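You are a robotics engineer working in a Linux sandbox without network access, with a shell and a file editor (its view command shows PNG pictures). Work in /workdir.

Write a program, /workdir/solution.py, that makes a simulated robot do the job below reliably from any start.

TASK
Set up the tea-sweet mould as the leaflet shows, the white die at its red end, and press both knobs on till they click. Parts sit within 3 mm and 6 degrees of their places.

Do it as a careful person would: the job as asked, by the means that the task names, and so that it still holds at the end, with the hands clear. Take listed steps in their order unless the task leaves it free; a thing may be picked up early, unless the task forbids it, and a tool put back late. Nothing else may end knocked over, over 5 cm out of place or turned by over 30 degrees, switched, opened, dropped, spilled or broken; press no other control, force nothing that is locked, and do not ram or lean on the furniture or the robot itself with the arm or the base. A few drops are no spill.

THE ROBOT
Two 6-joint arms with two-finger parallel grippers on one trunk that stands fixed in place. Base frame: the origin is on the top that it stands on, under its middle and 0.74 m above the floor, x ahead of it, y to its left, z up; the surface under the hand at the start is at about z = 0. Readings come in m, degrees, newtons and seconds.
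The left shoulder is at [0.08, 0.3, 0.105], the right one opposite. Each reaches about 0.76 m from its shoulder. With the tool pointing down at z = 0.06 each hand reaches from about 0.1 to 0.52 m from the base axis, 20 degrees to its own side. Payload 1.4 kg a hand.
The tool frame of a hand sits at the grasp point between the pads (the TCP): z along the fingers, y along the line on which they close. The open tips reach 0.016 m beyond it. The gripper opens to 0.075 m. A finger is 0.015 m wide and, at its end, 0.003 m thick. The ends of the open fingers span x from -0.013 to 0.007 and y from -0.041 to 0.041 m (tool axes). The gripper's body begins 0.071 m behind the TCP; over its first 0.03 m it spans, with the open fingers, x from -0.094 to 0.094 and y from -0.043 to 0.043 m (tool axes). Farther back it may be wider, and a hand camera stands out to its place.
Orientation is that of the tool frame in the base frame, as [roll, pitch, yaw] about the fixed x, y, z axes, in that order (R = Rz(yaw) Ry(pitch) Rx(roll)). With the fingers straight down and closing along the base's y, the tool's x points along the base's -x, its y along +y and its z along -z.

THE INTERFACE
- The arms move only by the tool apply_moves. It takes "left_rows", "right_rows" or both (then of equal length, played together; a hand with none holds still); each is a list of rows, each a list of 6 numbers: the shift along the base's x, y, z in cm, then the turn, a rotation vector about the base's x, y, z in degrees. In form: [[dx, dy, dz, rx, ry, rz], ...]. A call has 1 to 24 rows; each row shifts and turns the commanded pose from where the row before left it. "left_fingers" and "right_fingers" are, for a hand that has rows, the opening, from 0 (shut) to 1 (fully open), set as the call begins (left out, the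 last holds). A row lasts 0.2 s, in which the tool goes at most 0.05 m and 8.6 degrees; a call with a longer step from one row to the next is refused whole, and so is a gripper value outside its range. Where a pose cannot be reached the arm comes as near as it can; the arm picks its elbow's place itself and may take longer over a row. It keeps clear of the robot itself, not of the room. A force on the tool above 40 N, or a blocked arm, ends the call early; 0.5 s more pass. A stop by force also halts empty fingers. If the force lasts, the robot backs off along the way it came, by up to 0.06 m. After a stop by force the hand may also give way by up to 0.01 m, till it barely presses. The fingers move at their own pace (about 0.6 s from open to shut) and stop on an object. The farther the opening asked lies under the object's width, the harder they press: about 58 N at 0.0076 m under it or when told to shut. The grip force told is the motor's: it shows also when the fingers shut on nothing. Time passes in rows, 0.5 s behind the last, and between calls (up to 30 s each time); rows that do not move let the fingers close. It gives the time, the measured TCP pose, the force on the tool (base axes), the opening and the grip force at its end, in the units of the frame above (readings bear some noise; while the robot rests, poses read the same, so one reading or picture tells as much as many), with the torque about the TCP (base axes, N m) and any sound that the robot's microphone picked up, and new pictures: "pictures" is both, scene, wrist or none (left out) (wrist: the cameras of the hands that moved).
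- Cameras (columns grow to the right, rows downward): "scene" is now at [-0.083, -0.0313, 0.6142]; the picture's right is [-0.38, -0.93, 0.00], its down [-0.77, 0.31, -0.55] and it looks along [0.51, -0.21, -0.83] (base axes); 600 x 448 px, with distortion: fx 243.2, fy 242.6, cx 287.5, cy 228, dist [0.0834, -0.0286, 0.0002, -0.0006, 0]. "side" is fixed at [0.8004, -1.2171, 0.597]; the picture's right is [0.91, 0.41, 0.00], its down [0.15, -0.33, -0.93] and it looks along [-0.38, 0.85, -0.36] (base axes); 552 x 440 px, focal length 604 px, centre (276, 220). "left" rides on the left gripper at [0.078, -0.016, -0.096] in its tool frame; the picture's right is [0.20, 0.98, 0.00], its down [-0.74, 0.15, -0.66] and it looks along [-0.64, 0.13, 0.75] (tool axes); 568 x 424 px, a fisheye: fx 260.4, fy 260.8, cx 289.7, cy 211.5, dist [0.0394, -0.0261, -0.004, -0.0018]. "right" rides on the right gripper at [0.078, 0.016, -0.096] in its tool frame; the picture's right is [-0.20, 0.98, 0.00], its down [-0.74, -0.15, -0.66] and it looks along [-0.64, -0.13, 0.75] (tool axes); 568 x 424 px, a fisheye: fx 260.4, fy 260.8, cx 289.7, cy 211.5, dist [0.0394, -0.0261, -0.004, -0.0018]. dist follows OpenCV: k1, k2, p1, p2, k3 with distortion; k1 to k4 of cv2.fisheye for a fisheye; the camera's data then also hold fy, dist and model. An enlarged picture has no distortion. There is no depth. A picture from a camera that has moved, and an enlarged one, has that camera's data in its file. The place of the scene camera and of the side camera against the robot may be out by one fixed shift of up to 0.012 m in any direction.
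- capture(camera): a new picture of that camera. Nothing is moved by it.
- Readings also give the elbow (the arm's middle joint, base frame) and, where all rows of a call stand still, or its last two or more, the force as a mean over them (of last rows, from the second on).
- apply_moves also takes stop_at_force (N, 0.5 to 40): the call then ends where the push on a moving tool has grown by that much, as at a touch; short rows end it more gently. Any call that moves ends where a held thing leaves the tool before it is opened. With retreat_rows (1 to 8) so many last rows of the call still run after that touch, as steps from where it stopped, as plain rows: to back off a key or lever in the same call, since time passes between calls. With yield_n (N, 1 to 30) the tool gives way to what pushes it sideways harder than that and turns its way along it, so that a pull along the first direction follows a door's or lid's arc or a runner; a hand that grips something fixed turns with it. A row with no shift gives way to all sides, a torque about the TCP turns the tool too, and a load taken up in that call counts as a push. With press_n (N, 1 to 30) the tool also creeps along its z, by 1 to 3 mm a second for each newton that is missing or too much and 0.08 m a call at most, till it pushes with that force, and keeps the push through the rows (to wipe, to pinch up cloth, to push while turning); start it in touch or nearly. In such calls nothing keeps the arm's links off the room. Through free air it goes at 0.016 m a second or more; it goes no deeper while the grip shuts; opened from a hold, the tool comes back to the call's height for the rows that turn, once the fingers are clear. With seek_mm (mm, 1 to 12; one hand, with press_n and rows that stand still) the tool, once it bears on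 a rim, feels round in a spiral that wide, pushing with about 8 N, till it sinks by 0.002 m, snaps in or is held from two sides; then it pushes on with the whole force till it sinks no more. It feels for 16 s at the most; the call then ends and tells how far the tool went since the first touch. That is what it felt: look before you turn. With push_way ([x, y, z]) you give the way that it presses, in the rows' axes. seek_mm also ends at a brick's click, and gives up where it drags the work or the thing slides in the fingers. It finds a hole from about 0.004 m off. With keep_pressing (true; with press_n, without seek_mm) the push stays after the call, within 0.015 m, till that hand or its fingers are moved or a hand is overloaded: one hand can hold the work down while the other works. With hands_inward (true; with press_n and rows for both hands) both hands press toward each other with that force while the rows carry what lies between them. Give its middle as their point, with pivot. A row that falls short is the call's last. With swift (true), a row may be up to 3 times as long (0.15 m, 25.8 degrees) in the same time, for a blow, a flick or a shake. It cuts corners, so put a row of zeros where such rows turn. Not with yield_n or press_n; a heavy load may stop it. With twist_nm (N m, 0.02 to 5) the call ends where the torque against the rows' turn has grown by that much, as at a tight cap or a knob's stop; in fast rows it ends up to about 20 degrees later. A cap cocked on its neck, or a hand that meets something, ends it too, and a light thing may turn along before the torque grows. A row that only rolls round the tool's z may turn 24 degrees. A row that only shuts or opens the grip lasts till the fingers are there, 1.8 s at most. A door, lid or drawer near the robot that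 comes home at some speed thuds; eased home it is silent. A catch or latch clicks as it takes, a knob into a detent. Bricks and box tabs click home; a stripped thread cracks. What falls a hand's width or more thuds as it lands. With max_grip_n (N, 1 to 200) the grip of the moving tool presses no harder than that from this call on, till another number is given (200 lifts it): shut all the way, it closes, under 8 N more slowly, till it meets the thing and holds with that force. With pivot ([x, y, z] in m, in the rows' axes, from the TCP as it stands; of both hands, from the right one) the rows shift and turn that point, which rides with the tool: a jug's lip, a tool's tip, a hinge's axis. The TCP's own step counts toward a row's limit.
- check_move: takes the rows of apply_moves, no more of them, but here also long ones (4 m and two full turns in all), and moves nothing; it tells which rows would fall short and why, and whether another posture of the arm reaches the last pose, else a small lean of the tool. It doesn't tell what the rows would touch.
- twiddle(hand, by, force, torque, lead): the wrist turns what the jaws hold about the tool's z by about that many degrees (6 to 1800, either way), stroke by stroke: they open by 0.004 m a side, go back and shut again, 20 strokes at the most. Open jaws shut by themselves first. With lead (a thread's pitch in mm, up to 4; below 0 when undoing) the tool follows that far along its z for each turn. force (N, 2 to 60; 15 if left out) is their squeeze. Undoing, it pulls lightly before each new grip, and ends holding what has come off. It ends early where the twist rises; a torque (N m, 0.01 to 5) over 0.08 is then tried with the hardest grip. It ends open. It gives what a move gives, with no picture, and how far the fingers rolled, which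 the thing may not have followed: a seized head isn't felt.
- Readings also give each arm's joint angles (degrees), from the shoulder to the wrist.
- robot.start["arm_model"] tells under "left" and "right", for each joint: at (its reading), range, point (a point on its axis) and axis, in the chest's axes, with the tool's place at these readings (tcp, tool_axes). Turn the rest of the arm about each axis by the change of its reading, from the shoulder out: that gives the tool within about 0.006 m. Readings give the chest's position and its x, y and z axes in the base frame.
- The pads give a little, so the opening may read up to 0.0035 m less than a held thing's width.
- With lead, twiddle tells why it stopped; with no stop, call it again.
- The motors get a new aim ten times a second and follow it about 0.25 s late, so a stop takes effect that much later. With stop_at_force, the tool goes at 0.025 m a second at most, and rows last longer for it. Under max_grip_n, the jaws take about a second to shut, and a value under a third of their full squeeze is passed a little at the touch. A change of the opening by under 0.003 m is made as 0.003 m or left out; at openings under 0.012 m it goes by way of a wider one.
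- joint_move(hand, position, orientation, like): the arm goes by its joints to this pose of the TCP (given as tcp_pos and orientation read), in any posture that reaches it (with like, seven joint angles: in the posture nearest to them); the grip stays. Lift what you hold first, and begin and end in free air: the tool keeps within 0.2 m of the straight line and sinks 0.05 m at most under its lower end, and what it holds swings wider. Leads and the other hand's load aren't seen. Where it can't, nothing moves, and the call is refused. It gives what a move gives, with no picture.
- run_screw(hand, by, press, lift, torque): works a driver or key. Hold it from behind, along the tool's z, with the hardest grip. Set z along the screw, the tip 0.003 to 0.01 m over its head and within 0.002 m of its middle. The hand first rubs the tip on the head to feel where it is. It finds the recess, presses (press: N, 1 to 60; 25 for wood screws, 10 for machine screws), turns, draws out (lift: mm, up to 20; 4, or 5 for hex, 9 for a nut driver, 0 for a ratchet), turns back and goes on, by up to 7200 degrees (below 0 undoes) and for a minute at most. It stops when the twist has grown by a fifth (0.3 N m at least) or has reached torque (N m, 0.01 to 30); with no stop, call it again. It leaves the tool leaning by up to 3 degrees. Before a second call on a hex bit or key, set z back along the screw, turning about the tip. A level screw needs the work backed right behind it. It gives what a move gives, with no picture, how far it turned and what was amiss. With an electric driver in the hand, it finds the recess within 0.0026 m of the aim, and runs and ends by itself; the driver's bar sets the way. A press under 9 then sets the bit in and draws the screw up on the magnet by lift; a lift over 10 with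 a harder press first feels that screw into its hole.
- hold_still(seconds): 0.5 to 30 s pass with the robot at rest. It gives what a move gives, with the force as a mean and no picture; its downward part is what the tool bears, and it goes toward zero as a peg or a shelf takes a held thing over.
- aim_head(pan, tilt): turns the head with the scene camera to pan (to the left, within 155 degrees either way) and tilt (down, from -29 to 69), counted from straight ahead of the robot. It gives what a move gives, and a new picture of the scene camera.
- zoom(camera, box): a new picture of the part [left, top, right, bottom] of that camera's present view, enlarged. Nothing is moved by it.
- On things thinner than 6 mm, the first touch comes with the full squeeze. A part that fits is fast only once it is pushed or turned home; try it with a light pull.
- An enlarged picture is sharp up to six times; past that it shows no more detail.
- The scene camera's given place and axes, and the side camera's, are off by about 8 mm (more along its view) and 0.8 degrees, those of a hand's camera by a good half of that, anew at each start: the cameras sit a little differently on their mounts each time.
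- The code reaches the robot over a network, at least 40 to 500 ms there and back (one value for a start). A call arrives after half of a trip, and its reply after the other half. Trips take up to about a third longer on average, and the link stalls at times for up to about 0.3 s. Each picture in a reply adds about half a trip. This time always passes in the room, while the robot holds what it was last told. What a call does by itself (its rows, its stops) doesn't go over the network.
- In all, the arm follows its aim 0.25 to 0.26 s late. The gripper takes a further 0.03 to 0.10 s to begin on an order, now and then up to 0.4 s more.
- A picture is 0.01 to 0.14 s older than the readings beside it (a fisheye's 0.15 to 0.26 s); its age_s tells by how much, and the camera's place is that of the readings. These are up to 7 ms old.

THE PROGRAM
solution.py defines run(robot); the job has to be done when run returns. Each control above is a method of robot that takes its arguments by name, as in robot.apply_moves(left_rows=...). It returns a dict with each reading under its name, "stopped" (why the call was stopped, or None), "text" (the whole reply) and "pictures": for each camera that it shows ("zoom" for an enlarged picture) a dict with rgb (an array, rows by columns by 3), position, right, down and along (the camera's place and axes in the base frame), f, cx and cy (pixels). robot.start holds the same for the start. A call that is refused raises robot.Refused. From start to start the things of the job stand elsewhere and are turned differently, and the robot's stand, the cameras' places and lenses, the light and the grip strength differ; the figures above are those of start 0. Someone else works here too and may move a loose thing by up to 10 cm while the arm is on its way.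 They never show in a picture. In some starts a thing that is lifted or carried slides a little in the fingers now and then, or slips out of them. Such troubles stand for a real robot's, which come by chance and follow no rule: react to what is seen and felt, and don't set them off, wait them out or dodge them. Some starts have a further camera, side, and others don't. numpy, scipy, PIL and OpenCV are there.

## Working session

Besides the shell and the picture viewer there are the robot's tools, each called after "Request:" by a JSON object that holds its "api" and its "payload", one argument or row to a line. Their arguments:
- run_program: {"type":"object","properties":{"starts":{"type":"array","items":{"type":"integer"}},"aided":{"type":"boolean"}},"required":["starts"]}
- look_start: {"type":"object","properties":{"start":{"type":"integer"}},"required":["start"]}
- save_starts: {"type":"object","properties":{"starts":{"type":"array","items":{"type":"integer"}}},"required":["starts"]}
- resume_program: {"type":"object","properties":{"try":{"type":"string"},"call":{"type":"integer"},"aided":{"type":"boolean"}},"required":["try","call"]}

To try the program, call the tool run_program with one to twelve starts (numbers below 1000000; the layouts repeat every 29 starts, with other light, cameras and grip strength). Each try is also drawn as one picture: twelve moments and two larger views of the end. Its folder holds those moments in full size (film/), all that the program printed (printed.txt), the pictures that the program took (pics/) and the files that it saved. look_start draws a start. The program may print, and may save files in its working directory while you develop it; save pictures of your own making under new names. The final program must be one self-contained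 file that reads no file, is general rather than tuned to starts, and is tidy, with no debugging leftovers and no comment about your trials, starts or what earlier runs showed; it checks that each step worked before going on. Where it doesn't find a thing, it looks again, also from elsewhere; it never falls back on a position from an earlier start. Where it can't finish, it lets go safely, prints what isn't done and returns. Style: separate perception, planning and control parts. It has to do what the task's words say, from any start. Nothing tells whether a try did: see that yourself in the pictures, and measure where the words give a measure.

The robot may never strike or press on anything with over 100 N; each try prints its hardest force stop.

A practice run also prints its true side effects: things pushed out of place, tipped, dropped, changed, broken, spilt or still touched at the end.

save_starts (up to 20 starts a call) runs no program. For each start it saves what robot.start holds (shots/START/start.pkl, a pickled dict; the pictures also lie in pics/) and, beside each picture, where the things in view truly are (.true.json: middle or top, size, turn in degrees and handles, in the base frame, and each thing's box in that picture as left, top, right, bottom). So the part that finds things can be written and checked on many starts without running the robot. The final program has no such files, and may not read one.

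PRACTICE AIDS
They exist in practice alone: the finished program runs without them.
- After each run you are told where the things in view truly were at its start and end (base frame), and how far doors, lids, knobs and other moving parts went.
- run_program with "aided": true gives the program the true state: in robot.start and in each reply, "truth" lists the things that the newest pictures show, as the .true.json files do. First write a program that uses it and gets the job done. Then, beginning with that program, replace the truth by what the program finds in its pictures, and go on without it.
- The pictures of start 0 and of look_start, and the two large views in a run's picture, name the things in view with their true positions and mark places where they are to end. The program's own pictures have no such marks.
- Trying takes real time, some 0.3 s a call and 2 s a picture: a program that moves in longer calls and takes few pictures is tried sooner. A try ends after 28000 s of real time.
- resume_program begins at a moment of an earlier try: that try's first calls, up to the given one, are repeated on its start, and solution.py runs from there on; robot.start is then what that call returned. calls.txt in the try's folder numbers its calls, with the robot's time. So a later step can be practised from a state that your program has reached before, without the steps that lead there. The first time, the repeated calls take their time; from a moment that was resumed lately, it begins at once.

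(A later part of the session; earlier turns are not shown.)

```bash
cd /workdir && cat src/e_eyes.py
```

```text
@dataclass
class Sighting:
    """A fitted shape as a camera saw it, for the calibration."""
    q: np.ndarray
    T: np.ndarray
    weights: np.ndarray

    @classmethod
    def of(cls, q, view, fit, shift_noise, turn_noise):
        axes = np.kron(np.eye(2), fit.T[:3, :3])
        spread = np.linalg.inv(axes.T @ fit.information @ axes + np.eye(6)) + np.diag(spreads(shift_noise, turn_noise) ** 2)
        return cls(q, inv(view.T) @ fit.T, np.linalg.cholesky(np.linalg.inv(spread)).T)

    def miss(self, T):
        return self.weights @ untwist(inv(self.T) @ T)


def spreads(mm, degrees):
    return np.r_[np.ones(3) * mm * MM, np.ones(3) * degrees * DEG]


MOUNT_SPREAD = spreads((3, 3, 5), 0.45)
SCENE_SPREAD = spreads((9, 9, 12), 0.8)
STAND_SPREAD = spreads((9, 5, 4), (0.5, 1.0, 0.4))
JOINT_SPREAD = np.radians((0.6, 0.5, 0.6, 3, 1.5, 3.5))
ON_TABLE = spreads((20, 20, 0.4), (0.4, 0.4, 12))       # how freely a resting part is fitted
ON_MOULD = spreads((20, 20, 5), (0.7, 0.7, 12))
FAR_REACHES = (10, 7, 5, 3, 2, 1.2, 0.8, 0.8)


def calibrate(model, moulds, fingers, guess, guess_spread):
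    """Sets the model's errors so that they explain the sightings. Gives the mould's pose."""
    foot = pose(p=model.kinematics.foot)

    def adopt(x):
        model.offsets, model.mount_error = x[:6] * JOINT_SPREAD, twist(x[6:12] * MOUNT_SPREAD)
        model.stand = foot @ twist(x[12:18] * STAND_SPREAD) @ inv(foot)
        along, across, yaw = x[18:] * guess_spread
        return guess @ flat_pose(along, across, 0, yaw)

    def misses(x):
        mould = adopt(x)
        tool = inv(model.given_mount @ model.mount_error)
        return np.concatenate([x] + [seen.miss(inv(model.camera(seen.q)) @ mould) for seen in moulds]
                              + [seen.miss(tool) for seen in fingers])

    start = least_squares(misses, np.zeros(21), xtol=1e-4).x
    return adopt(least_squares(misses, start, loss="soft_l1", f_scale=2, xtol=1e-4).x)


@dataclass
class Find:
    score: float
    T: np.ndarray


def groundings(kind, view, T):
    """The pose moved along the line of sight until the part stands on the table and in a tray, the likelier first."""
    beside = apply(T, kind.probes(apply(inv(T), view.eye))[1])
    pixels = view.project(beside)
    weights = np.exp(-beside[:, 2] / (10 * MM)) * view.shows(pixels)
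    on_table = view.lookup(view.share("table"), pixels) @ weights > 0.35 * weights.sum()
    floors = [0.0] if kind is BOARD else [0.0, TRAY_FLOOR] if on_table else [TRAY_FLOOR, 0.0]
    ray = (T[:3, 3] - view.eye) / (T[2, 3] - view.eye[2])
    return [pose(T[:3, :3], view.eye + ray * (floor + kind.depth(T) - view.eye[2])) for floor in floors]


def rated(kind, views, T, spread):
    fit = (fit_plank if kind is BOARD else fit_pose)(kind, views, T, spread)
    colour = max(colour_match(kind, view, fit.T)[0] for view in views)
    return Find(np.sqrt(colour * fit.matched / max(fit.shown, 50)), fit.T)


def distinct(finds, kind):
    """The best of each group of finds that lie in one place, best first."""
    kept = []
    for find in sorted(finds, key=lambda find: -find.score):
        if all(kind.solid.distance(apply(inv(other.T) @ find.T, kind.skin * 0.6)).min() > 0 for other in kept):
            kept.append(find)
    return kept


def best_fit(shape, views, starts, spread, prior, axes=None, reaches=FAR_REACHES):
    return max((fit_pose(shape, views, start, spread, prior, axes, reaches) for start in starts), key=lambda fit: fit.quality)


def fit_plank(plank, views, guess, spread, axes=None, starts=None):
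    """Fits the mould or the board. Their holes repeat, so a poor fit is tried again one hole further."""
    fit = best_fit(plank, views, starts or [guess], spread, guess, axes)
    if fit.good(100, 0.93):
        return fit
    return best_fit(plank, views, [fit.T @ flat_pose(x * MM, 0) for x in (0, -42, -21, 21, 42)], spread, guess, axes)


def fit_leaflet(view, starts):
    """The leaflet's pose, if one of these starts leads to it."""
    fits = [fit_pose(LEAFLET, [view], T, spreads((40, 40, 15), (1, 1, 8)), reaches=(30, 30, 25, 20, 14, 10, 7, 5)) for T in starts]
    dbg("leaflet", [], [], [round(fit.quality, 2) for fit in fits]) #DBG
    best = max(fits, key=lambda fit: fit.quality, default=None)
    return levelled(best.T) if best and best.quality > 0.52 else None


class Eyes:
    """Takes the pictures and keeps the world up to date."""

    GOOD, SURE = 0.6, 0.85      # scores of finds
    CLOSE = 0.25                # from this near, a part's size tells how far off it is

    def __init__(self, robot, world):
        self.robot, self.world = robot, world
        self.tints = {}
        self.scene_error = np.eye(4)
        self.table = None       # its outline
        self.bare = None        # places on it with nothing around them
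        self.spots = None       # those that are well in sight, to set things down
        self.decoys = []        # kinds and poses that did not stand up to a closer look
        self.ready = False      # whether the head's camera is registered

    # ----- pictures -----

    def picture(self, camera, T=None, bodies=()):
        picture = self.robot.capture(camera=camera)["pictures"][camera]
        view = View(picture, camera_pose(picture) @ self.scene_error if T is None else T)
        view.hide(bodies)
        self.tints[camera] = view.balance(self.tints.get(camera))
        return view

    def enlarged(self, camera, view, points):
        pixels = view.project(points)
        middle, half = (pixels.max(0) + pixels.min(0)) / 2, np.maximum(np.ptp(pixels, axis=0) / 2, 45)
        middle = np.clip(middle, 45, view.size - 45)
        box = np.r_[np.maximum(middle - half, 0), np.minimum(middle + half, view.size)]
        zoom = View(self.robot.zoom(camera=camera, box=[int(side) for side in box])["pictures"]["zoom"], view.T)
        zoom.table = view.table
        return zoom

    @staticmethod
    def hand_bodies(arm, sides=(-1, 1)):
        return [apply(arm.tool, body) for body in Hand(arm.opening).bodies(sides)]

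    def hand_view(self, arm):
        return self.picture(arm.hand, arm.model.camera(arm.q), self.hand_bodies(arm))

    def hand_views(self, arm, points):
        """The hand camera's picture, and the part of it around these points enlarged."""
        view = self.hand_view(arm)
        return [view, self.enlarged(arm.hand, view, points)]

    def in_front(self, view, T, but=()):
        """The bodies of the known things that may hide something at T."""
        bodies = [body for part in self.world.parts if part not in but for body in part.bodies()
                  if part.kind is not BOARD and gap(part.T, view.T) < gap(T, view.T)]
        return bodies + [apply(self.world.leaflet, LEAFLET.solid.vertices)]

    def refine(self, kind, views, T):
        """Fits a part that rests near T, and rates the result."""
        if self.world.floor_at(T[:3, 3]):
            return rated(kind, views, T, ON_MOULD)
        likely, *others = groundings(kind, views[0], T)
        find = rated(kind, views, likely, ON_TABLE)
        if others and find.score < self.SURE and gap(T, views[0].T) < self.CLOSE:
            other = rated(kind, views, others[0], ON_TABLE)
            find = other if other.score > find.score + 0.07 else find
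        return find

    # ----- the head's camera -----

    def find_table(self, view):
        """Outlines the table, a rectangle around the bare patches that come near the robot, and notes where it is bare."""
        grid = np.stack(np.meshgrid(np.arange(-0.1, 1.0, 0.005), np.arange(-0.9, 0.9, 0.005), 0.0), -1)[:, :, 0]
        pixels = view.project(grid)
        bare = ((view.lookup(view.share("table"), pixels) > 0.4) & view.shows(pixels)).astype(np.uint8)
        patches = cv2.morphologyEx(bare, cv2.MORPH_OPEN, np.ones((7, 7)))
        labels = cv2.connectedComponents(patches)[1]
        near = cv2.findNonZero(np.isin(labels, labels[(np.linalg.norm(grid, axis=2) < 0.35) & (patches > 0)]).astype(np.uint8))
        top = cv2.fillConvexPoly(np.zeros_like(bare), cv2.boxPoints(cv2.minAreaRect(near)).round().astype(np.int32), 1)
        self.table = ConvexHull(grid[patches & top > 0][:, :2]).equations
        room = cv2.distanceTransform(cv2.morphologyEx(bare & top, cv2.MORPH_CLOSE, np.ones((2, 2))), cv2.DIST_L2, 3)
        self.bare = grid[room > 8]
        self.spots = self.bare[(self.bare[:, 0] > 0.09) & (abs(self.bare[:, 1] + 0.13) < 0.49)]

    def on_table(self, points):
        return (points[:, :2] @ self.table[:, :2].T + self.table[:, 2]).max(1) < -8 * MM

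    def find_leaflet(self, view):
        return fit_leaflet(view, [T for _, T in search(LEAFLET, view, self.on_table, 0.0)[:5]])

    def hiding_places(self):
        """Places all over the table, those first around which the head's camera sees the least bare table."""
        grid = np.array(list(itertools.product(np.arange(0.1, 0.9, 0.12), np.arange(-0.76, 0.8, 0.12), [0.0])))
        grid = grid[self.on_table(grid)]
        return sorted(grid, key=lambda place: (np.linalg.norm(self.bare - place, axis=1) < 0.08).sum())

    def find_fixtures(self):
        """Finds the mould and the leaflet in the head's picture."""
        view = self.picture("scene")
        self.find_table(view)
        moulds, self.world.leaflet = search(MOULD, view, self.on_table, 0.0), self.find_leaflet(view)
        if not moulds or self.world.leaflet is None:
            return False
        T = moulds[0][1]
        band = np.array([(x, y, MOULD_TOP) for x in range(150, 220, 4) for y in (-20, 0, 20)]) * MM
        reds = [view.lookup(view.share("red"), view.project(apply(T, band * (end, 1, 1)))).sum() for end in (-1, 1)]
        T = T @ flat_pose(0, 0, 0, np.pi * np.argmax(reds))
        mould = fit_plank(MOULD, [view], T, spreads((30, 30, 8), (1, 1, 5)))
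        self.world.move_mould(mould.T)
        dbg("fixtures", [view], [(MOULD, mould.T), (LEAFLET, self.world.leaflet)], mould.matched, mould.shown, reds) #DBG
        return max(reds) > 2 and mould.good(100, 0.4)

    def register_scene(self):
        """Corrects the head camera's place, so that it sees the mould where the hand's camera did."""
        view = self.picture("scene")
        mould = self.world.mould
        zoom = self.enlarged("scene", view, apply(mould, MOULD.solid.vertices * 1.25))
        starts = turned_guesses(MOULD, view, mould, 3) + [mould]
        fit = fit_plank(MOULD, [zoom], mould, SCENE_SPREAD, view.T, starts)
        dbg("register", [zoom], [(MOULD, fit.T)], fit.matched, fit.shown, untwist(inv(view.T) @ mould @ inv(fit.T) @ view.T) * S6) #DBG
        if fit.good(150, 0.7):
            self.scene_error = self.scene_error @ inv(view.T) @ mould @ inv(fit.T) @ view.T
        self.ready = True

    def find_mould_again(self, wide):
        """Follows the mould if it has been moved."""
        old, assembly = self.world.mould, self.world.assembly()
        zoom = self.enlarged("scene", wide, apply(old, MOULD.solid.vertices * 1.5))
        fit = fit_plank(assembly, [zoom], old, ON_TABLE)
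        if not fit.good(150, 0.75):
            hits = [T @ flat_pose(0, 0, 0, np.pi * (T[:3, 0] @ old[:3, 0] < 0))
                    for kind in (MOULD, BOARD) for _, T in search(kind, wide, self.on_table, 0.0)[:2]]
            fit = fit_plank(assembly, [zoom], old, ON_TABLE * (3, 3, 1, 1, 1, 1), starts=[fit.T, *map(levelled, hits)])
        dbg("mould again", [zoom], [(assembly, fit.T)], fit.matched, fit.shown, untwist(inv(old) @ fit.T) * S6) #DBG
        if fit.good(150, 0.6) and np.linalg.norm(untwist(inv(old) @ fit.T) / spreads(5, 1.5)) > 1:
            self.world.move_mould(fit.T)

    def find_obstacles_again(self, wide):
        leaflet = fit_leaflet(wide, [self.world.leaflet])
        leaflet = self.find_leaflet(wide) if leaflet is None else leaflet
        if leaflet is not None:
            self.world.leaflet = leaflet
        starts = [flat_pose(x * MM, y * MM) for x in (-14, 0, 14) for y in (-14, 0, 14)]
        mast = best_fit(MAST, [wide], starts, spreads((15, 15, 1), 0.5), np.eye(4), reaches=FAR_REACHES[:4])
        dbg("mast", [], [], mast.matched, mast.shown, mast.quality, mast.T[:3, 3] * 1000) #DBG
        if mast.good(35, 0.6):
            self.world.mast = levelled(mast.T)

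    def survey(self):
        """Looks over the table from the head for the loose parts whose places are unknown."""
        wide = self.picture("scene")
        self.find_table(wide)
        self.find_mould_again(wide)
        self.find_obstacles_again(wide)
        corners = np.array(list(itertools.product((-0.2, 0.2), (-0.2, 0.2), (0.0, 0.04))))
        tiles = [self.enlarged("scene", wide, corners + (x, y, 0)) for x in (0.26, 0.6) for y in (-0.45, -0.12, 0.2)]
        self.find_missing(lambda kind: [wide] if kind is BOARD else tiles)
        dbg("survey", tiles, [(p.kind, p.T) for p in self.world.parts if p.T is not None] + [(LEAFLET, self.world.leaflet)]) #DBG

    def find_missing(self, views_for, bodies=()):
        for kind in (BOARD, STICK, KNOB, *DIES):
            missing = [part for part in self.world.loose(kind) if part.T is None]
            if missing:
                finds = self.finds(kind, views_for(kind), self.on_table, bodies)
                dbg("finds " + kind.name, [], [], [(round(f.score, 2), *(f.T[:3, 3] * 1000).round().tolist(), round(f.T[2, 2])) for f in finds[:3]]) #DBG
                for part, find in zip(missing, finds):
                    if find.score > self.GOOD:
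                        part.T = kind.at_rest(find.T)

    def finds(self, kind, views, allowed, bodies=(), but=()):
        """Parts of this kind in these pictures, other than the known ones."""
        known = [body for part in self.world.parts if part not in but and part.kind.colour == kind.colour
                 for body in part.bodies()]
        finds = []
        for view in views:
            view.hide([*bodies, *known, apply(self.world.leaflet, LEAFLET.solid.vertices)])
            for floor in self.world.floors():
                hits = search(kind, view, lambda points: allowed(points) & (self.world.floor_at(points) == floor),
                              floor or TRAY_FLOOR / 2, kind.rests)
                for _, T in hits[:6]:
                    find = self.refine(kind, [view], T)
                    find.score -= lying(find.T) * (0.07 if gap(T, view.T) < self.CLOSE else 0.15)
                    find.score -= 0.12 * sum(decoy is kind and gap(place, find.T) < 0.03 for decoy, place in self.decoys)
                    finds.append(find)
        return distinct([find for find in finds if self.on_table(find.T[None, :3, 3])[0]], kind)

    def doubt(self, part, T):
        """Forgets a part's place, and trusts finds there less from now on."""
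        self.decoys.append((part.kind, T))
        part.T = None

    # ----- the hands' cameras -----

    def sight_mould(self, arm, moulds, fingers):
        """Adds what this hand's camera now shows of the mould and of the fingers to the calibration's lists."""
        view, assembly = self.hand_view(arm), self.world.assembly()
        guess, spread = self.world.mould, spreads((20, 20, 15), 5)
        fit = fit_plank(assembly, [view], guess, spread, view.T)
        if not fit.good(100, 0.85):
            fit = fit_plank(assembly, [view], guess, spread, view.T, turned_guesses(MOULD, view, guess, 11, 6))
        dbg("calibration", [view], [(assembly, fit.T)], fit.matched, fit.shown, untwist(inv(guess) @ fit.T) * S6) #DBG
        if fit.good(100, 0.78):
            moulds.append(Sighting.of(arm.q, view, fit, 1.0, 0.2))
        view.hide([])
        fit = fit_pose(Hand(arm.opening), [view], arm.tool, MOUNT_SPREAD, axes=view.T)
        if fit.good(60, 0.7):
            fingers.append(Sighting.of(arm.q, view, fit, 0.4, 0.3))

    def look_around(self, arm):
        """Looks from the hand for the loose parts whose places are unknown."""
        view = self.hand_view(arm)
        self.find_missing(lambda kind: [view], self.hand_bodies(arm))
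        dbg("around", [view], [(p.kind, p.T) for p in self.world.loose() if p.T is not None]) #DBG

    def look_at(self, arm, part):
        """Measures a loose part, and its neighbours, from the hand. Tells whether it is there."""
        view, hand, kind = self.hand_view(arm), self.hand_bodies(arm), part.kind
        place = part.T[:3, 3]
        for other in self.world.loose():
            if other is part or other.T is not None and np.linalg.norm(other.T[:3, 3] - place) < 0.16:
                self.track(view, hand, other, other is part)
        if part.T is None:
            dbg("lost " + kind.name, [view], []) #DBG
            return False
        views = [view, self.enlarged(arm.hand, view, apply(part.T, kind.solid.vertices * 1.3))]
        for each in views:
            each.hide(hand + self.in_front(view, part.T, [part]))
        find = self.refine(kind, views, part.T)
        if find.score < self.SURE:
            others = [self.refine(kind, views, T) for T in self.other_rests(part, views[1])]
            find = max([find] + others, key=lambda find: find.score - 0.08 * lying(find.T))
        part.T = kind.at_rest(self.right_way_round(kind, views[1], find.T) if kind.round else find.T)
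        if find.score < 0.4:
            self.doubt(part, part.T)
        dbg("look " + kind.name, views, [(kind, find.T)], find.score, find.T[:3, 3] * 1000, (find.T[:3, 3] - place) * 1000, round(find.T[2, 2], 2)) #DBG
        return part.T is not None

    @staticmethod
    def other_rests(part, view):
        """The likeliest pose of the part if it rests otherwise than is thought."""
        def near(points):
            return np.linalg.norm(points[:, :2] - part.T[:2, 3], axis=1) < 20 * MM

        floor = part.T[2, 3] - part.kind.depth(part.T)
        others = [rest for rest in part.kind.rests if lying(rest) != lying(part.T)]
        return [T for _, T in search(part.kind, view, near, floor, others)[:1]]

    @staticmethod
    def right_way_round(kind, view, T):
        """The pose of a die or knob, by the end in view: a die has its flower on top, a knob its hole below."""
        ends = [T, T @ pose(rot(Y * np.pi))]
        near, far = ends if apply(inv(T), view.eye)[2] > 0 else ends[::-1]
        detail = relief(view, near @ pose(p=UP * kind.solid.half[1]))
        dbg("end " + kind.name, [], [], detail and float(detail * 100), near is T, round(T[2, 2])) #DBG
        if detail is None:
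            return T
        return near if (detail < 0.018 if kind is KNOB else detail > 0.009) else far

    def track(self, view, hand, part, needed):
        """Follows a loose part in this view, also if it has been moved."""
        def near(points):
            return np.linalg.norm(points[:, :2] - last[:2, 3], axis=1) < 0.15

        view.hide(hand + self.in_front(view, part.T, [part]))
        if not needed and view.shows(view.project(apply(part.T, part.kind.skin))).mean() < 0.9:
            return
        last, find = part.T, self.refine(part.kind, [view], part.T)
        if find.score < 0.7:
            finds = self.finds(part.kind, [view], near, hand, [part])
            dbg("track " + part.kind.name, [], [], find.score, [(round(f.score, 2), round(gap(f.T, last) * 1000)) for f in finds[:2]]) #DBG
            find = max([find] + finds, key=lambda find: find.score - 0.5 * gap(find.T, last))
        if find.score > self.GOOD - 0.1 * needed:
            part.T = part.kind.at_rest(find.T)
        elif needed:
            self.doubt(part, last)

    def fit_load(self, arm, views):
        """Measures how the held part sits in the fingers."""
        kind, hold = arm.load.part.kind, arm.load.hold
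        camera_side = arm.model.given_mount[1, 3]
        bodies = self.hand_bodies(arm, [np.sign(camera_side)] if abs(camera_side) > kind.width / 2 else [])
        for other, T in self.world.assembly().pieces if kind is not BOARD else ():
            body = apply(self.world.mould @ T, other.solid.vertices)
            if other.round and np.linalg.norm(body.mean(0) - views[0].eye) < gap(arm.held, views[0].T) - 10 * MM:
                bodies.append(body)
        for view in views:
            view.hide(bodies)
        fit = fit_pose(kind, views, arm.held, spreads((3, 0.6, 3), (0.6, 2, 0.6)), axes=arm.tool, reaches=FAR_REACHES[2:])
        if not fit.good(60, 0.8):
            slides = itertools.product((-6 * MM, 0, 6 * MM), (0, 6 * MM, 12 * MM), (-12 * DEG, 0, 12 * DEG))
            starts = [arm.tool @ pose(rot(Y * turn), (x, 0, z)) @ inv(hold) for x, z, turn in slides]
            slid = best_fit(kind, views, starts, spreads((10, 0.6, 10), (1, 15, 1)), arm.held, arm.tool, FAR_REACHES[1:])
            dbg("slid?", [], [], (fit.matched, fit.shown), (slid.matched, slid.shown), fit.quality, slid.quality, untwist(inv(arm.tool) @ slid.T @ hold) * S6) #DBG
            fit = slid if slid.quality > fit.quality + 0.12 else fit
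        return fit

    def fit_mould(self, arm, views, guess, spread, bodies):
        """Measures the mould as this hand's camera sees it; `bodies` hide some of it."""
        assembly, axes = self.world.assembly(), pose(p=arm.tool[:3, 3])
        for view in views:
            view.hide(self.hand_bodies(arm) + bodies)
        fit = fit_pose(assembly, views, guess, spread, axes=axes, reaches=FAR_REACHES[2:])
        if not fit.good(0, 0.75):
            moved = fit_plank(assembly, views, guess, spreads((15, 15, 4), (1, 1, 4)), axes)
            dbg("mould moved?", [], [], (fit.matched, fit.shown), (moved.matched, moved.shown), untwist(inv(guess) @ moved.T) * S6) #DBG
            fit = moved if moved.matched > 80 and moved.quality > fit.quality + 0.08 else fit
        return fit

    def inspect(self, arm, mould, spread):
        """Measures the held part and the mould in the same pictures. Gives the mould's fit."""
        kind = arm.load.part.kind
        around = np.array(list(itertools.product((-0.03, 0.03), (-0.03, 0.03), (-0.035, 0.02))))
        views = self.hand_views(arm, arm.held[:3, 3] + around)
        load = self.fit_load(arm, views)
        base = self.fit_mould(arm, views, mould, spread, [apply(load.T, kind.solid.vertices)])
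        dbg("inspect " + kind.name, views, [(self.world.assembly(), base.T), (kind, load.T)], (load.matched, load.shown), untwist(inv(arm.tool) @ load.T @ arm.load.hold) * S6, (base.matched, base.shown), untwist(inv(mould) @ base.T) * S6, unhide=True) #DBG
        if not load.good(40, 0.4):
            raise Mishap(f"the {kind.name} cannot be made out in the fingers")
        arm.load.hold = inv(load.T) @ arm.tool
        return base

    def check(self, arm, kind, seat, mould):
        """Measures a part that should lie at `seat` in the mould's frame. Gives its pose there, or None."""
        views = self.hand_views(arm, apply(mould @ seat, kind.solid.vertices * 1.6))
        base = self.fit_mould(arm, views, mould, spreads(3, 1), [apply(mould @ seat, kind.solid.vertices)])
        for view in views:
            view.hide(self.hand_bodies(arm))
        shape = Group([(kind, np.eye(4))], [(other, inv(seat) @ T) for other, T in self.world.assembly().pieces if T is not seat])
        T = base.T @ seat
        fit = fit_pose(shape, views, T, spreads(1.5, 1), reaches=FAR_REACHES[3:])
        if not fit.good(40, 0.6):
            starts = [T @ flat_pose(x * MM, 0, z * MM) for x in (-5, 0, 5) for z in (0, 5, 10)]
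            other = best_fit(shape, views, starts, spreads(6, 6), T, reaches=FAR_REACHES[1:])
            dbg("misplaced?", [], [], (fit.matched, fit.shown), (other.matched, other.shown), untwist(inv(T) @ other.T) * S6) #DBG
            fit = other if other.quality > fit.quality + 0.2 else fit
        dbg("check " + kind.name, views, [(self.world.assembly(), base.T), (shape, fit.T)], (fit.matched, fit.shown), (base.matched, base.shown), untwist(inv(T) @ fit.T) * S6, colour_match(kind, views[1], fit.T), unhide=True) #DBG
        if base.good(100, 0.7):
            self.world.move_mould(base.T)
        if fit.good(40, 0.45):
            return inv(base.T) @ fit.T
        return seat if colour_match(kind, views[1], T)[0] > 0.3 else None

    def slide_of(self, arm, stick, middle):
        """Measures how far a seated stick lies along its groove from `middle`."""
        found = self.check(arm, STICK, stick.seat, self.world.mould)
        if found is None:
            raise Mishap("a stick cannot be made out under the board")
        slid = (inv(middle) @ found)[0, 3]
        dbg("slide", [], [], slid * 1000) #DBG
        stick.seat = middle @ flat_pose(slid, 0)
        self.world.move_mould(self.world.mould)
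        return slid
```

```bash
cd /workdir && cat src/f_planner.py
```

```text
# =====================================================================================================
# Planning
# =====================================================================================================

TRAVEL_HEIGHT = 0.105       # of the lowest point of the hand and its load
ARM_FOOT = Cylinder((45, 0), (45, 130))
ARM_PLATE = Box((60, 200, 90))
JAWS = np.vstack([Hand(45 * MM).on_side(Hand.FINGER_SKIN[::2], side) for side in (-1, 1)] + [skin(Hand.PALM, 16 * MM)])


def elbow_room(model, q):
    """What is left of the room that the robot keeps between a hand and the foot and upper arm of its own arm."""
    if q[2] < 115 * DEG:
        return np.inf
    arm = model.kinematics
    T = shifted(arm.forward(q), -arm.foot)
    out = unit(apply(T, arm.wrist_in_tool) * (1, 1, 0))
    upper = out * np.sin(q[1]) + UP * np.cos(q[1])
    camera = apply(T @ model.given_mount, (0, 0, -16 * MM)) - out * arm.shoulder.imag - UP * arm.shoulder.real
    points = apply(T, JAWS)
    return min(min(ARM_FOOT.distance(points).min(), ARM_PLATE.distance(points).min()) - 18 * MM,
               np.linalg.norm(camera - upper * max(camera @ upper, 0)) - 62 * MM)


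def hand_attitude(heading, tilt=0.0, lean=0.0):
    """The hand points down and its camera looks towards `heading`; `tilt` lifts the fingers that way."""
    return rot(UP * heading) @ rot(X * lean) @ rot(Y * (np.pi - tilt))


@dataclass(eq=False)
class Grip:
    """A way to hold a part. The holds are the tool's poses in the part's frame."""
    cost: float
    hold: np.ndarray
    carried: np.ndarray         # the hold to reckon with, once the part is lifted
    askew: float = 0.0          # how much wider than the part the fingers may stay
    rest: np.ndarray = None     # how a toppled part comes to rest when it is set down

    @property
    def rights(self):
        return upright(self.rest)


def upright_grip(kind, tip_height, place, tilt, lean=0, skew=0):
    """A grip given in mm and degrees. The fingers turn the part square, and roll it by anything up to their own lean."""
    R, pivot = hand_attitude(skew * DEG, tilt * DEG, lean * DEG), pose(p=X * place * MM)
    height = tip_height * MM - kind.depth(np.eye(3)) - (Hand.TIP[:, ::2] @ R[2, ::2]).min()
    hold = pivot @ pose(R, UP * height - Hand.PAD * R[:, 2] * (1, 1, 0))
    carried = pivot @ pose(rot(-X * lean * DEG / 2) @ rot(-UP * skew * DEG)) @ inv(pivot) @ hold
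    cost = (tilt / 25) ** 2 + (place / 40) ** 2 + (lean / 15) ** 2 + (skew / 20) ** 2
    return Grip(cost, hold, carried, abs(lean) * 0.35 * MM)


@cache
def square_grips(kind):
    if kind is STICK:
        tip_height, places, tilts = 9.5, (19, 27, -32, -45), (0, 10, 20, 30, 38, 45, -15, -30)
    elif kind is BOARD:
        tip_height, places, tilts = 5, (0,), (0, 10, 20, -10)
    else:
        tip_height, places, tilts = 5.5 if kind is KNOB else 17, (0,), (0, 10, 20, 30, 38, 45, -12, -25, -35, -45)
    return [upright_grip(kind, tip_height, place, tilt) for place, tilt in itertools.product(places, tilts)]


@cache
def far_grips(kind):
    """The crooked ways to take a stick by its end when it is otherwise out of reach."""
    ways = itertools.product((-48, -38, 48), (-30, -15, 0, 15, 30, 38, 44), (-33, -24, -13, 0, 13, 24, 33), (-28, -14, 0, 14, 28))
    return [upright_grip(kind, 9.5, *way) for way in ways if any(way[2:])] if kind is STICK else []


@cache
def end_grips():
    """The ways to take a stick by the end that stands out from under the board."""
    return [upright_grip(STICK, 9.5, place, tilt) for place in (47, 51) for tilt in (0, 10, 20, -12)]


def turning_grip(kind, cost, axis, start, turn, pad, tilt):
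    """A grip on a part that has toppled by `start` degrees about a level axis, to turn it by `turn` degrees.

    A low hand cannot make a whole quarter turn, so the part is set down on an edge and falls the rest of the way.
    """
    R, end = hand_attitude(0, tilt * DEG), round((start + turn) / 90) * 90
    before, on_edge, after = (pose(rot(axis * angle * DEG)) for angle in (start, start + turn, end))
    hold = inv(before) @ pose(R, np.array(pad) * MM - Hand.PAD * R[:, 2])
    carried = inv(after) @ shifted(on_edge, UP * (kind.depth(on_edge) - kind.depth(after))) @ hold
    return Grip(cost, hold, carried, 7 * MM * (kind is STICK), (np.eye(3), ON_SIDE, ON_HEAD)[abs(end) // 90])


@cache
def lying_grips(kind):
    """The ways to take a part that lies on its side."""
    if kind is STICK:
        return [turning_grip(kind, (tilt / 25) ** 2 + (place / 40) ** 2, X, side * 90, side * -65, (place, 0, 2 + tilt / 12), tilt)
                for side, place, tilt in itertools.product((-1, 1), (0, -40, 40), (0, 15, 30, 42))]
    near_top = (-0.35 * kind.solid.half[1] / MM, 0, 0)
    return ([turning_grip(kind, (44 - tilt) / 7, Y, -90, tilt + 39, near_top, tilt) for tilt in (44, 37)]
            + [turning_grip(kind, (tilt / 25 - 0.6) ** 2, Y, start, 0, (0, 0, 0), tilt)
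               for start in (-90, 90) for tilt in (-30, -15, 0, 15, 30, 42)])


@cache
def inverted_grips(kind):
    """The ways to take a die or knob that stands on its head: to lay it down, or only to move it."""
    return ([turning_grip(kind, (44 - tilt) / 7, Y, -180, tilt + 30, (0, 0, 0), tilt) for tilt in (44, 37)]
            + [turning_grip(kind, 5 + (tilt / 25) ** 2, Y, -180, 0, (0, 0, 3), tilt) for tilt in (-30, -15, 0, 20)])


def tool_poses(kind, T, hold):
    """The tool's poses for this hold on a part at T. A round part is gripped across its level diameter."""
    poses = [T @ turn @ hold for turn in kind.turns]
    return [P for P in poses if P[2, 2] < 0 and not (kind.round and abs(P[2, 1]) > 0.13)]


def wide_opening(kind):
    return min(kind.width + 22 * MM, MAX_OPENING)


def loose_opening(kind):
    return kind.width + 7 * MM


@dataclass
class Transfer:
    cost: float
    arm: object
    grip: Grip
    pick: np.ndarray            # the tool's pose at the part
    spot: np.ndarray = None     # where the part is set down for another grip; None if it goes to its seat


def cheapest(plans):
    return min((plan for plan in plans if plan and plan.cost < np.inf), key=lambda plan: plan.cost, default=None)


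class Planner:
    def __init__(self, world, arms):
        self.world, self.arms = world, arms
        self.failures = []

    @contextmanager
    def trying(self, T):
        """Notes the tool pose if something goes wrong with it, so that other ways are preferred from then on."""
        try:
            yield
        except Mishap:
            self.failures.append(T)
            raise

    # ----- clearance and reach -----

    def obstacles(self, but=None):
        """Solids with their poses and the room that their uncertain places call for."""
        world = self.world
        found = [(MOULD.solid, world.mould, 0.0)] + [(PEG.solid, world.mould @ flat_pose(at * MM, 0), 0.0) for at in PEGS]
        found += [(part.kind.solid, part.T, 2 * MM * (part.seat is None)) for part in world.parts
                  if part.T is not None and part is not but]
        found += [(LEAFLET.solid, world.leaflet, 8 * MM), (MAST.solid, world.mast, 3 * MM), (MAST.POLE, world.mast, 6 * MM)]
        return found + [(ARM_FOOT, pose(p=arm.model.foot), 10 * MM) for arm in self.arms]

    @staticmethod
    def clearance(points, obstacles):
        low, high = points.min(0) - 0.05, points.max(0) + 0.05
        least = 0.05
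        for solid, T, room in obstacles:
            corners = apply(T, solid.vertices)
            if (corners.max(0) > low).all() and (corners.min(0) < high).all():
                least = min(least, solid.distance(apply(inv(T), points)).min() - room)
        return least

    @staticmethod
    def strain(model, T):
        """Grows as the joints near their limits, and is infinite where the pose cannot be reached."""
        q = model.joints(T)
        slack = model.kinematics.slack(q)
        if slack.min() < 2.5 * DEG:
            return np.inf
        room = elbow_room(model, q)
        return 2 * np.exp(-slack / (12 * DEG)).sum() + (q[5] / (150 * DEG)) ** 2 + (3 * np.exp(-room / (6 * MM)) if room > -3 * MM else np.inf)

    def best_pose(self, arm, options, opening, but, floor=0.0, rise=0.02, nearby=0.0, least=1.5 * MM):
        """The best of these tool poses, which the hand comes down to, and its cost."""
        skin, obstacles = Hand(opening).skin(), self.obstacles(but)
        costs = [max(self.strain(arm.model, shifted(T, UP * z)) for z in (0, rise))
                 + nearby * angle_between(arm.tool, T)
                 + sum(2 * np.exp(-(angle_between(failed, T) / (20 * DEG)) ** 2) for failed in self.failures if gap(failed, T) < 0.03)
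                 for T in options]
        best = (np.inf, None)
        for i in np.argsort(costs):
            if costs[i] >= best[0]:
                break
            points = apply(options[i], skin)
            heights, lean = points[:, 2] - floor, abs(options[i][2, 1])     # a leaning hand may brush the floor
            if heights.min() < (3 - 13 * lean) * MM or heights[-len(Hand.BODY_SKIN):].min() < 10 * MM * (lean < 0.7):
                continue
            room = self.clearance(np.vstack([points + UP * z for z in (0, 0.015, 0.035, 0.06)]), obstacles)
            cost = costs[i] + np.exp(-room / (5 * MM)) * 3
            if room > least and cost < best[0]:
                best = (cost, options[i])
        return best

    # ----- grips -----

    def placing(self, arm, kind, hold, goal, entry=0.0, lenient=False):
        """The cost and the tool pose for bringing a held part to `goal`. If `lenient`, the hand may brush things."""
        floor, least = (-15 * MM, -MM) if lenient else (0.0, 1.5 * MM)
        return self.best_pose(arm, tool_poses(kind, goal, hold), loose_opening(kind), None, floor, entry + 0.02, least=least)

    def picking(self, part, grips, last):
        """The picks that these grips allow, the best first. Those like the `last` one are preferred."""
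        floor, picks = min(part.T[2, 3] - part.kind.depth(part.T), 2 * TRAY_FLOOR), []
        for arm, grip in itertools.product(self.arms, grips):
            same = last is not None and arm is last.arm
            options = tool_poses(part.kind, part.T, grip.hold)
            cost, T = self.best_pose(arm, options, wide_opening(part.kind), part, floor, nearby=1.5 * same)
            if T is not None:
                picks.append(Transfer(grip.cost + cost - 0.6 * (same and grip is last.grip), arm, grip, T))
        return sorted(picks, key=lambda pick: pick.cost)

    def swings_clear(self, part, pick):
        return self.clearance(apply(pick.pick @ inv(pick.grip.carried), part.kind.skin), self.obstacles(part)) > 2 * MM

    def transfer(self, part, step, spots, last=None):
        """The best way to bring a part to its seat: in one go, or by way of one of the bare `spots`."""
        if not upright(part.T):
            return self.righting(part, spots, last)
        kind, goal, start = part.kind, self.world.mould @ step.seat, part.T
        picks = self.picking(part, square_grips(kind), last)
        part.T = None
        plans = [replace(pick, cost=pick.cost + self.placing(pick.arm, kind, pick.grip.hold, goal, step.entry)[0]) for pick in picks]
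        part.T = start
        if all(plan.cost > 5 for plan in plans):
            picks += [pick for pick in self.picking(part, far_grips(kind), last) if self.swings_clear(part, pick)]
            for first in sorted(picks, key=lambda pick: pick.cost)[:3]:
                plan = self.stopover(first, kind, spots, step)
                if plan and gap(plan.spot, start) > 0.05:
                    plans.append(replace(plan, cost=plan.cost + 2))
                    break
        return cheapest(plans)

    def free_spots(self, kind, spots, arms, reach=0.33, turns=(0,), rest=np.eye(3)):
        """Poses of the part on bare table, about this far from these arms, and turned by these degrees from their way."""
        feet = np.array([arm.model.foot for arm in arms])
        awkward = ((np.linalg.norm(spots[:, None] - feet, axis=2) - reach) ** 2).sum(1)
        obstacles, found = self.obstacles(), []
        for spot in spots[np.argsort(awkward)][::7]:
            if len(found) >= 14 * len(turns):
                break
            if all(np.linalg.norm(spot[:2] - T[:2, 3]) > 0.035 for T in found):
                way = yaw_of(self.world.mould) if kind is BOARD else np.arctan2(*(spot - feet[-1])[1::-1])
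                poses = [flat_pose(*spot[:2], kind.depth(rest), way + turn * DEG) @ pose(rest) for turn in turns]
                found += [T for T in poses if self.clearance(apply(T, kind.skin), obstacles) > (0.015 if kind is BOARD else 0.03)]
        return found

    def by_way_of(self, pick, kind, places, onward=lambda T: 0.0):
        """The pick with the best of these places to set the part down; `onward` is the cost of going on from one."""
        costs = [self.placing(pick.arm, kind, pick.grip.carried, T)[0] for T in places]
        return cheapest(replace(pick, cost=pick.cost + cost + onward(T), spot=T) for cost, T in zip(costs, places) if cost < np.inf)

    def stopover(self, pick, kind, spots, step):
        """The pick with a bare place from where the part is best brought to its seat."""
        grips, goal = square_grips(kind), self.world.mould @ step.seat
        taker = min(self.arms, key=lambda arm: min(grip.cost + self.placing(arm, kind, grip.hold, goal, step.entry)[0] for grip in grips))
        return self.by_way_of(pick, kind, self.free_spots(kind, spots, (pick.arm, taker)),
                              lambda T: self.placing(taker, kind, grips[0].hold, T)[0])

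    def righting(self, part, spots, last):
        """The best way to stand a toppled part up, or else to bring it a step nearer to that."""
        kind = part.kind
        picks = self.picking(part, lying_grips(kind) if lying(part.T) else inverted_grips(kind), last)

        def plan(pick):
            if pick.grip.rights:
                layout = (0.22, (0,)) if kind.round else (0.42, (90, 55, 125))
                return self.by_way_of(pick, kind, self.free_spots(kind, spots, [pick.arm], *layout))
            rest = pick.grip.rest
            following = (lying_grips(kind) if lying(rest) else inverted_grips(kind))[0].hold
            places = self.free_spots(kind, spots, [pick.arm], 0.28, (-90, -45, -135, 0, 180) if lying(rest) else (0,), rest)
            return self.by_way_of(pick, kind, places, lambda T: min(self.placing(arm, kind, following, T)[0] for arm in self.arms))

        return (cheapest(map(plan, [pick for pick in picks if pick.grip.rights][:3]))
                or cheapest(map(plan, [pick for pick in picks if not pick.grip.rights][:3])))

    def lay_by(self, arm, spots):
        """A bare place where the arm can set down what it holds."""
        kind, hold = arm.load.part.kind, arm.load.hold
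        places = [T for rest in kind.rests for T in self.free_spots(kind, spots, [arm], 0.3, (0, 90), rest)]
        return min(places, key=lambda T: self.placing(arm, kind, hold, T, lenient=True)[0] + 3 * gap(T, arm.tool) + 5 * lying(T))

    # ----- ways -----

    def way_out(self, arm):
        """The level shift after which the hand and its load have room to rise."""
        points = np.vstack([apply(arm.held, arm.load.part.kind.skin), apply(arm.tool, Hand(arm.opening).skin())])
        sweep, obstacles = np.vstack([points + UP * z for z in (0, 0.02, 0.04)]), self.obstacles()
        shifts = [arm.tool[:3, 1] * (1, 1, 0) * across * MM for across in range(-36, 37, 4)]
        return max(shifts, key=lambda shift: min(self.clearance(sweep + shift, obstacles), 14 * MM) - 0.1 * np.linalg.norm(shift))

    def route(self, arm, goal):
        """Joint angles that lead up, over and down to the joint angles `goal`."""
        model, skin, obstacles = arm.model, Hand(arm.opening).skin(), self.obstacles()
        if arm.load:
            skin = np.vstack([skin, apply(inv(arm.load.hold), arm.load.part.kind.skin)])

        def rise(q, height):
            T = model.tool(q)
            lift = height - apply(T, skin)[:, 2].min()
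            return [q] + [model.nearest_joints(shifted(T, UP * z)) for z in np.linspace(0, lift, max(int(lift / 0.015) + 2, 1))[1:]]

        def drawn_in(q):
            return np.r_[q[0], 5 * DEG, 100 * DEG, 68 * DEG, np.pi / 2, q[5]]

        best = (-np.inf, None)
        for height, draw_in in itertools.product((TRAVEL_HEIGHT, TRAVEL_HEIGHT + 0.04), ((), (0,), (1,), (0, 1))):
            up, down = rise(arm.q, height), rise(goal, height)[::-1]
            over = between([up[-1], *(drawn_in((up[-1], down[0])[end]) for end in draw_in), down[0]], 6 * DEG)
            rooms = [min(self.clearance(apply(model.tool(q), skin), obstacles), elbow_room(model, q) + 10 * MM) for q in over]
            spare = min(rooms) - min(rooms[0], rooms[-1], 15 * MM)
            if spare > best[0]:
                best = (spare, up + over + down)
            if spare > -MM:
                break
        return best[1]

    def viewpoints(self, arm):
        """Joint angles from which the hand's camera sees the mould, the best first, then ever more different ones."""
        model, mould, skin, obstacles = arm.model, self.world.mould, Hand(MAX_OPENING).skin(), self.obstacles()
        marks = apply(mould, line((-190, 0, MOULD_TOP), (190, 0, MOULD_TOP), 20)[0])
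        options = []
        for along, turn, (tilt, lean, z) in itertools.product(np.arange(-0.24, 0.2, 0.06), (-75, -40, 0, 40, 75), (
                (0, 0, 0.14), (10, 10, 0.17), (10, -10, 0.15), (25, 0, 0.16), (-12, 0, 0.14))):
            place = apply(mould, (along, 0, z))
            radial = np.arctan2(*(place - model.foot)[1::-1])
            T = pose(rot(UP * radial) @ rot(-Y * tilt * DEG) @ hand_attitude(turn * DEG, 0, lean * DEG), place)
            x, y, depth = apply(inv(T @ model.given_mount), marks).T
            seen = ((np.hypot(x, y) < 1.3 * depth) & (-0.75 * depth < y) & (y < 0.1 * depth) & (depth < 0.3)).sum()
            if seen >= 11 and self.strain(model, T) < 3 and self.clearance(apply(T, skin), obstacles) > 0.035:
                options.append((seen, model.joints(T)))
        chosen = [max(options, key=lambda option: option[0] - abs(option[1][5]))[1]] if options else []
        while 0 < len(chosen) < min(len(options), 10):
            chosen.append(max(options, key=lambda option: min(
                np.linalg.norm((option[1] - q) * (1.5, 1, 1, 1, 2, 0.6)) for q in chosen))[1])
        return chosen

    def lookouts(self, places):
        """For each of these places on the table that a hand's camera can look down at: the arm and its joint angles."""
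        obstacles, skin = self.obstacles(), Hand(MAX_OPENING).skin()
        for place in places:
            options = []
            for arm, heading, tilt in itertools.product(self.arms, np.radians(np.arange(0, 360, 30)), (0, 25 * DEG)):
                ahead = rot(UP * heading) @ X * (0.02 + 0.3 * tilt)
                T = pose(hand_attitude(heading, tilt), place - ahead + UP * 0.135)
                options.append((self.strain(arm.model, T) + 3 * tilt, arm, T))
            for strain, arm, T in sorted(options, key=lambda option: option[0]):
                if strain < 5 and self.clearance(apply(T, skin), obstacles) > 0.015:
                    yield arm, arm.model.joints(T)
                    break

    @staticmethod
    def parking(arm):
        foot = arm.model.foot
        side = np.sign(foot[1])
        return arm.model.joints(pose(hand_attitude(side * 70 * DEG), foot + (0.09, side * 0.25, 0.15)))


def between(postures, step):
    """The postures, with more between them so that no joint moves farther than `step` at a time."""
    path = [postures[0]]
    for a, b in zip(postures, postures[1:]):
        path += list(np.linspace(a, b, int(np.ceil(abs(b - a).max() / step)) + 1)[1:])
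    return path
```

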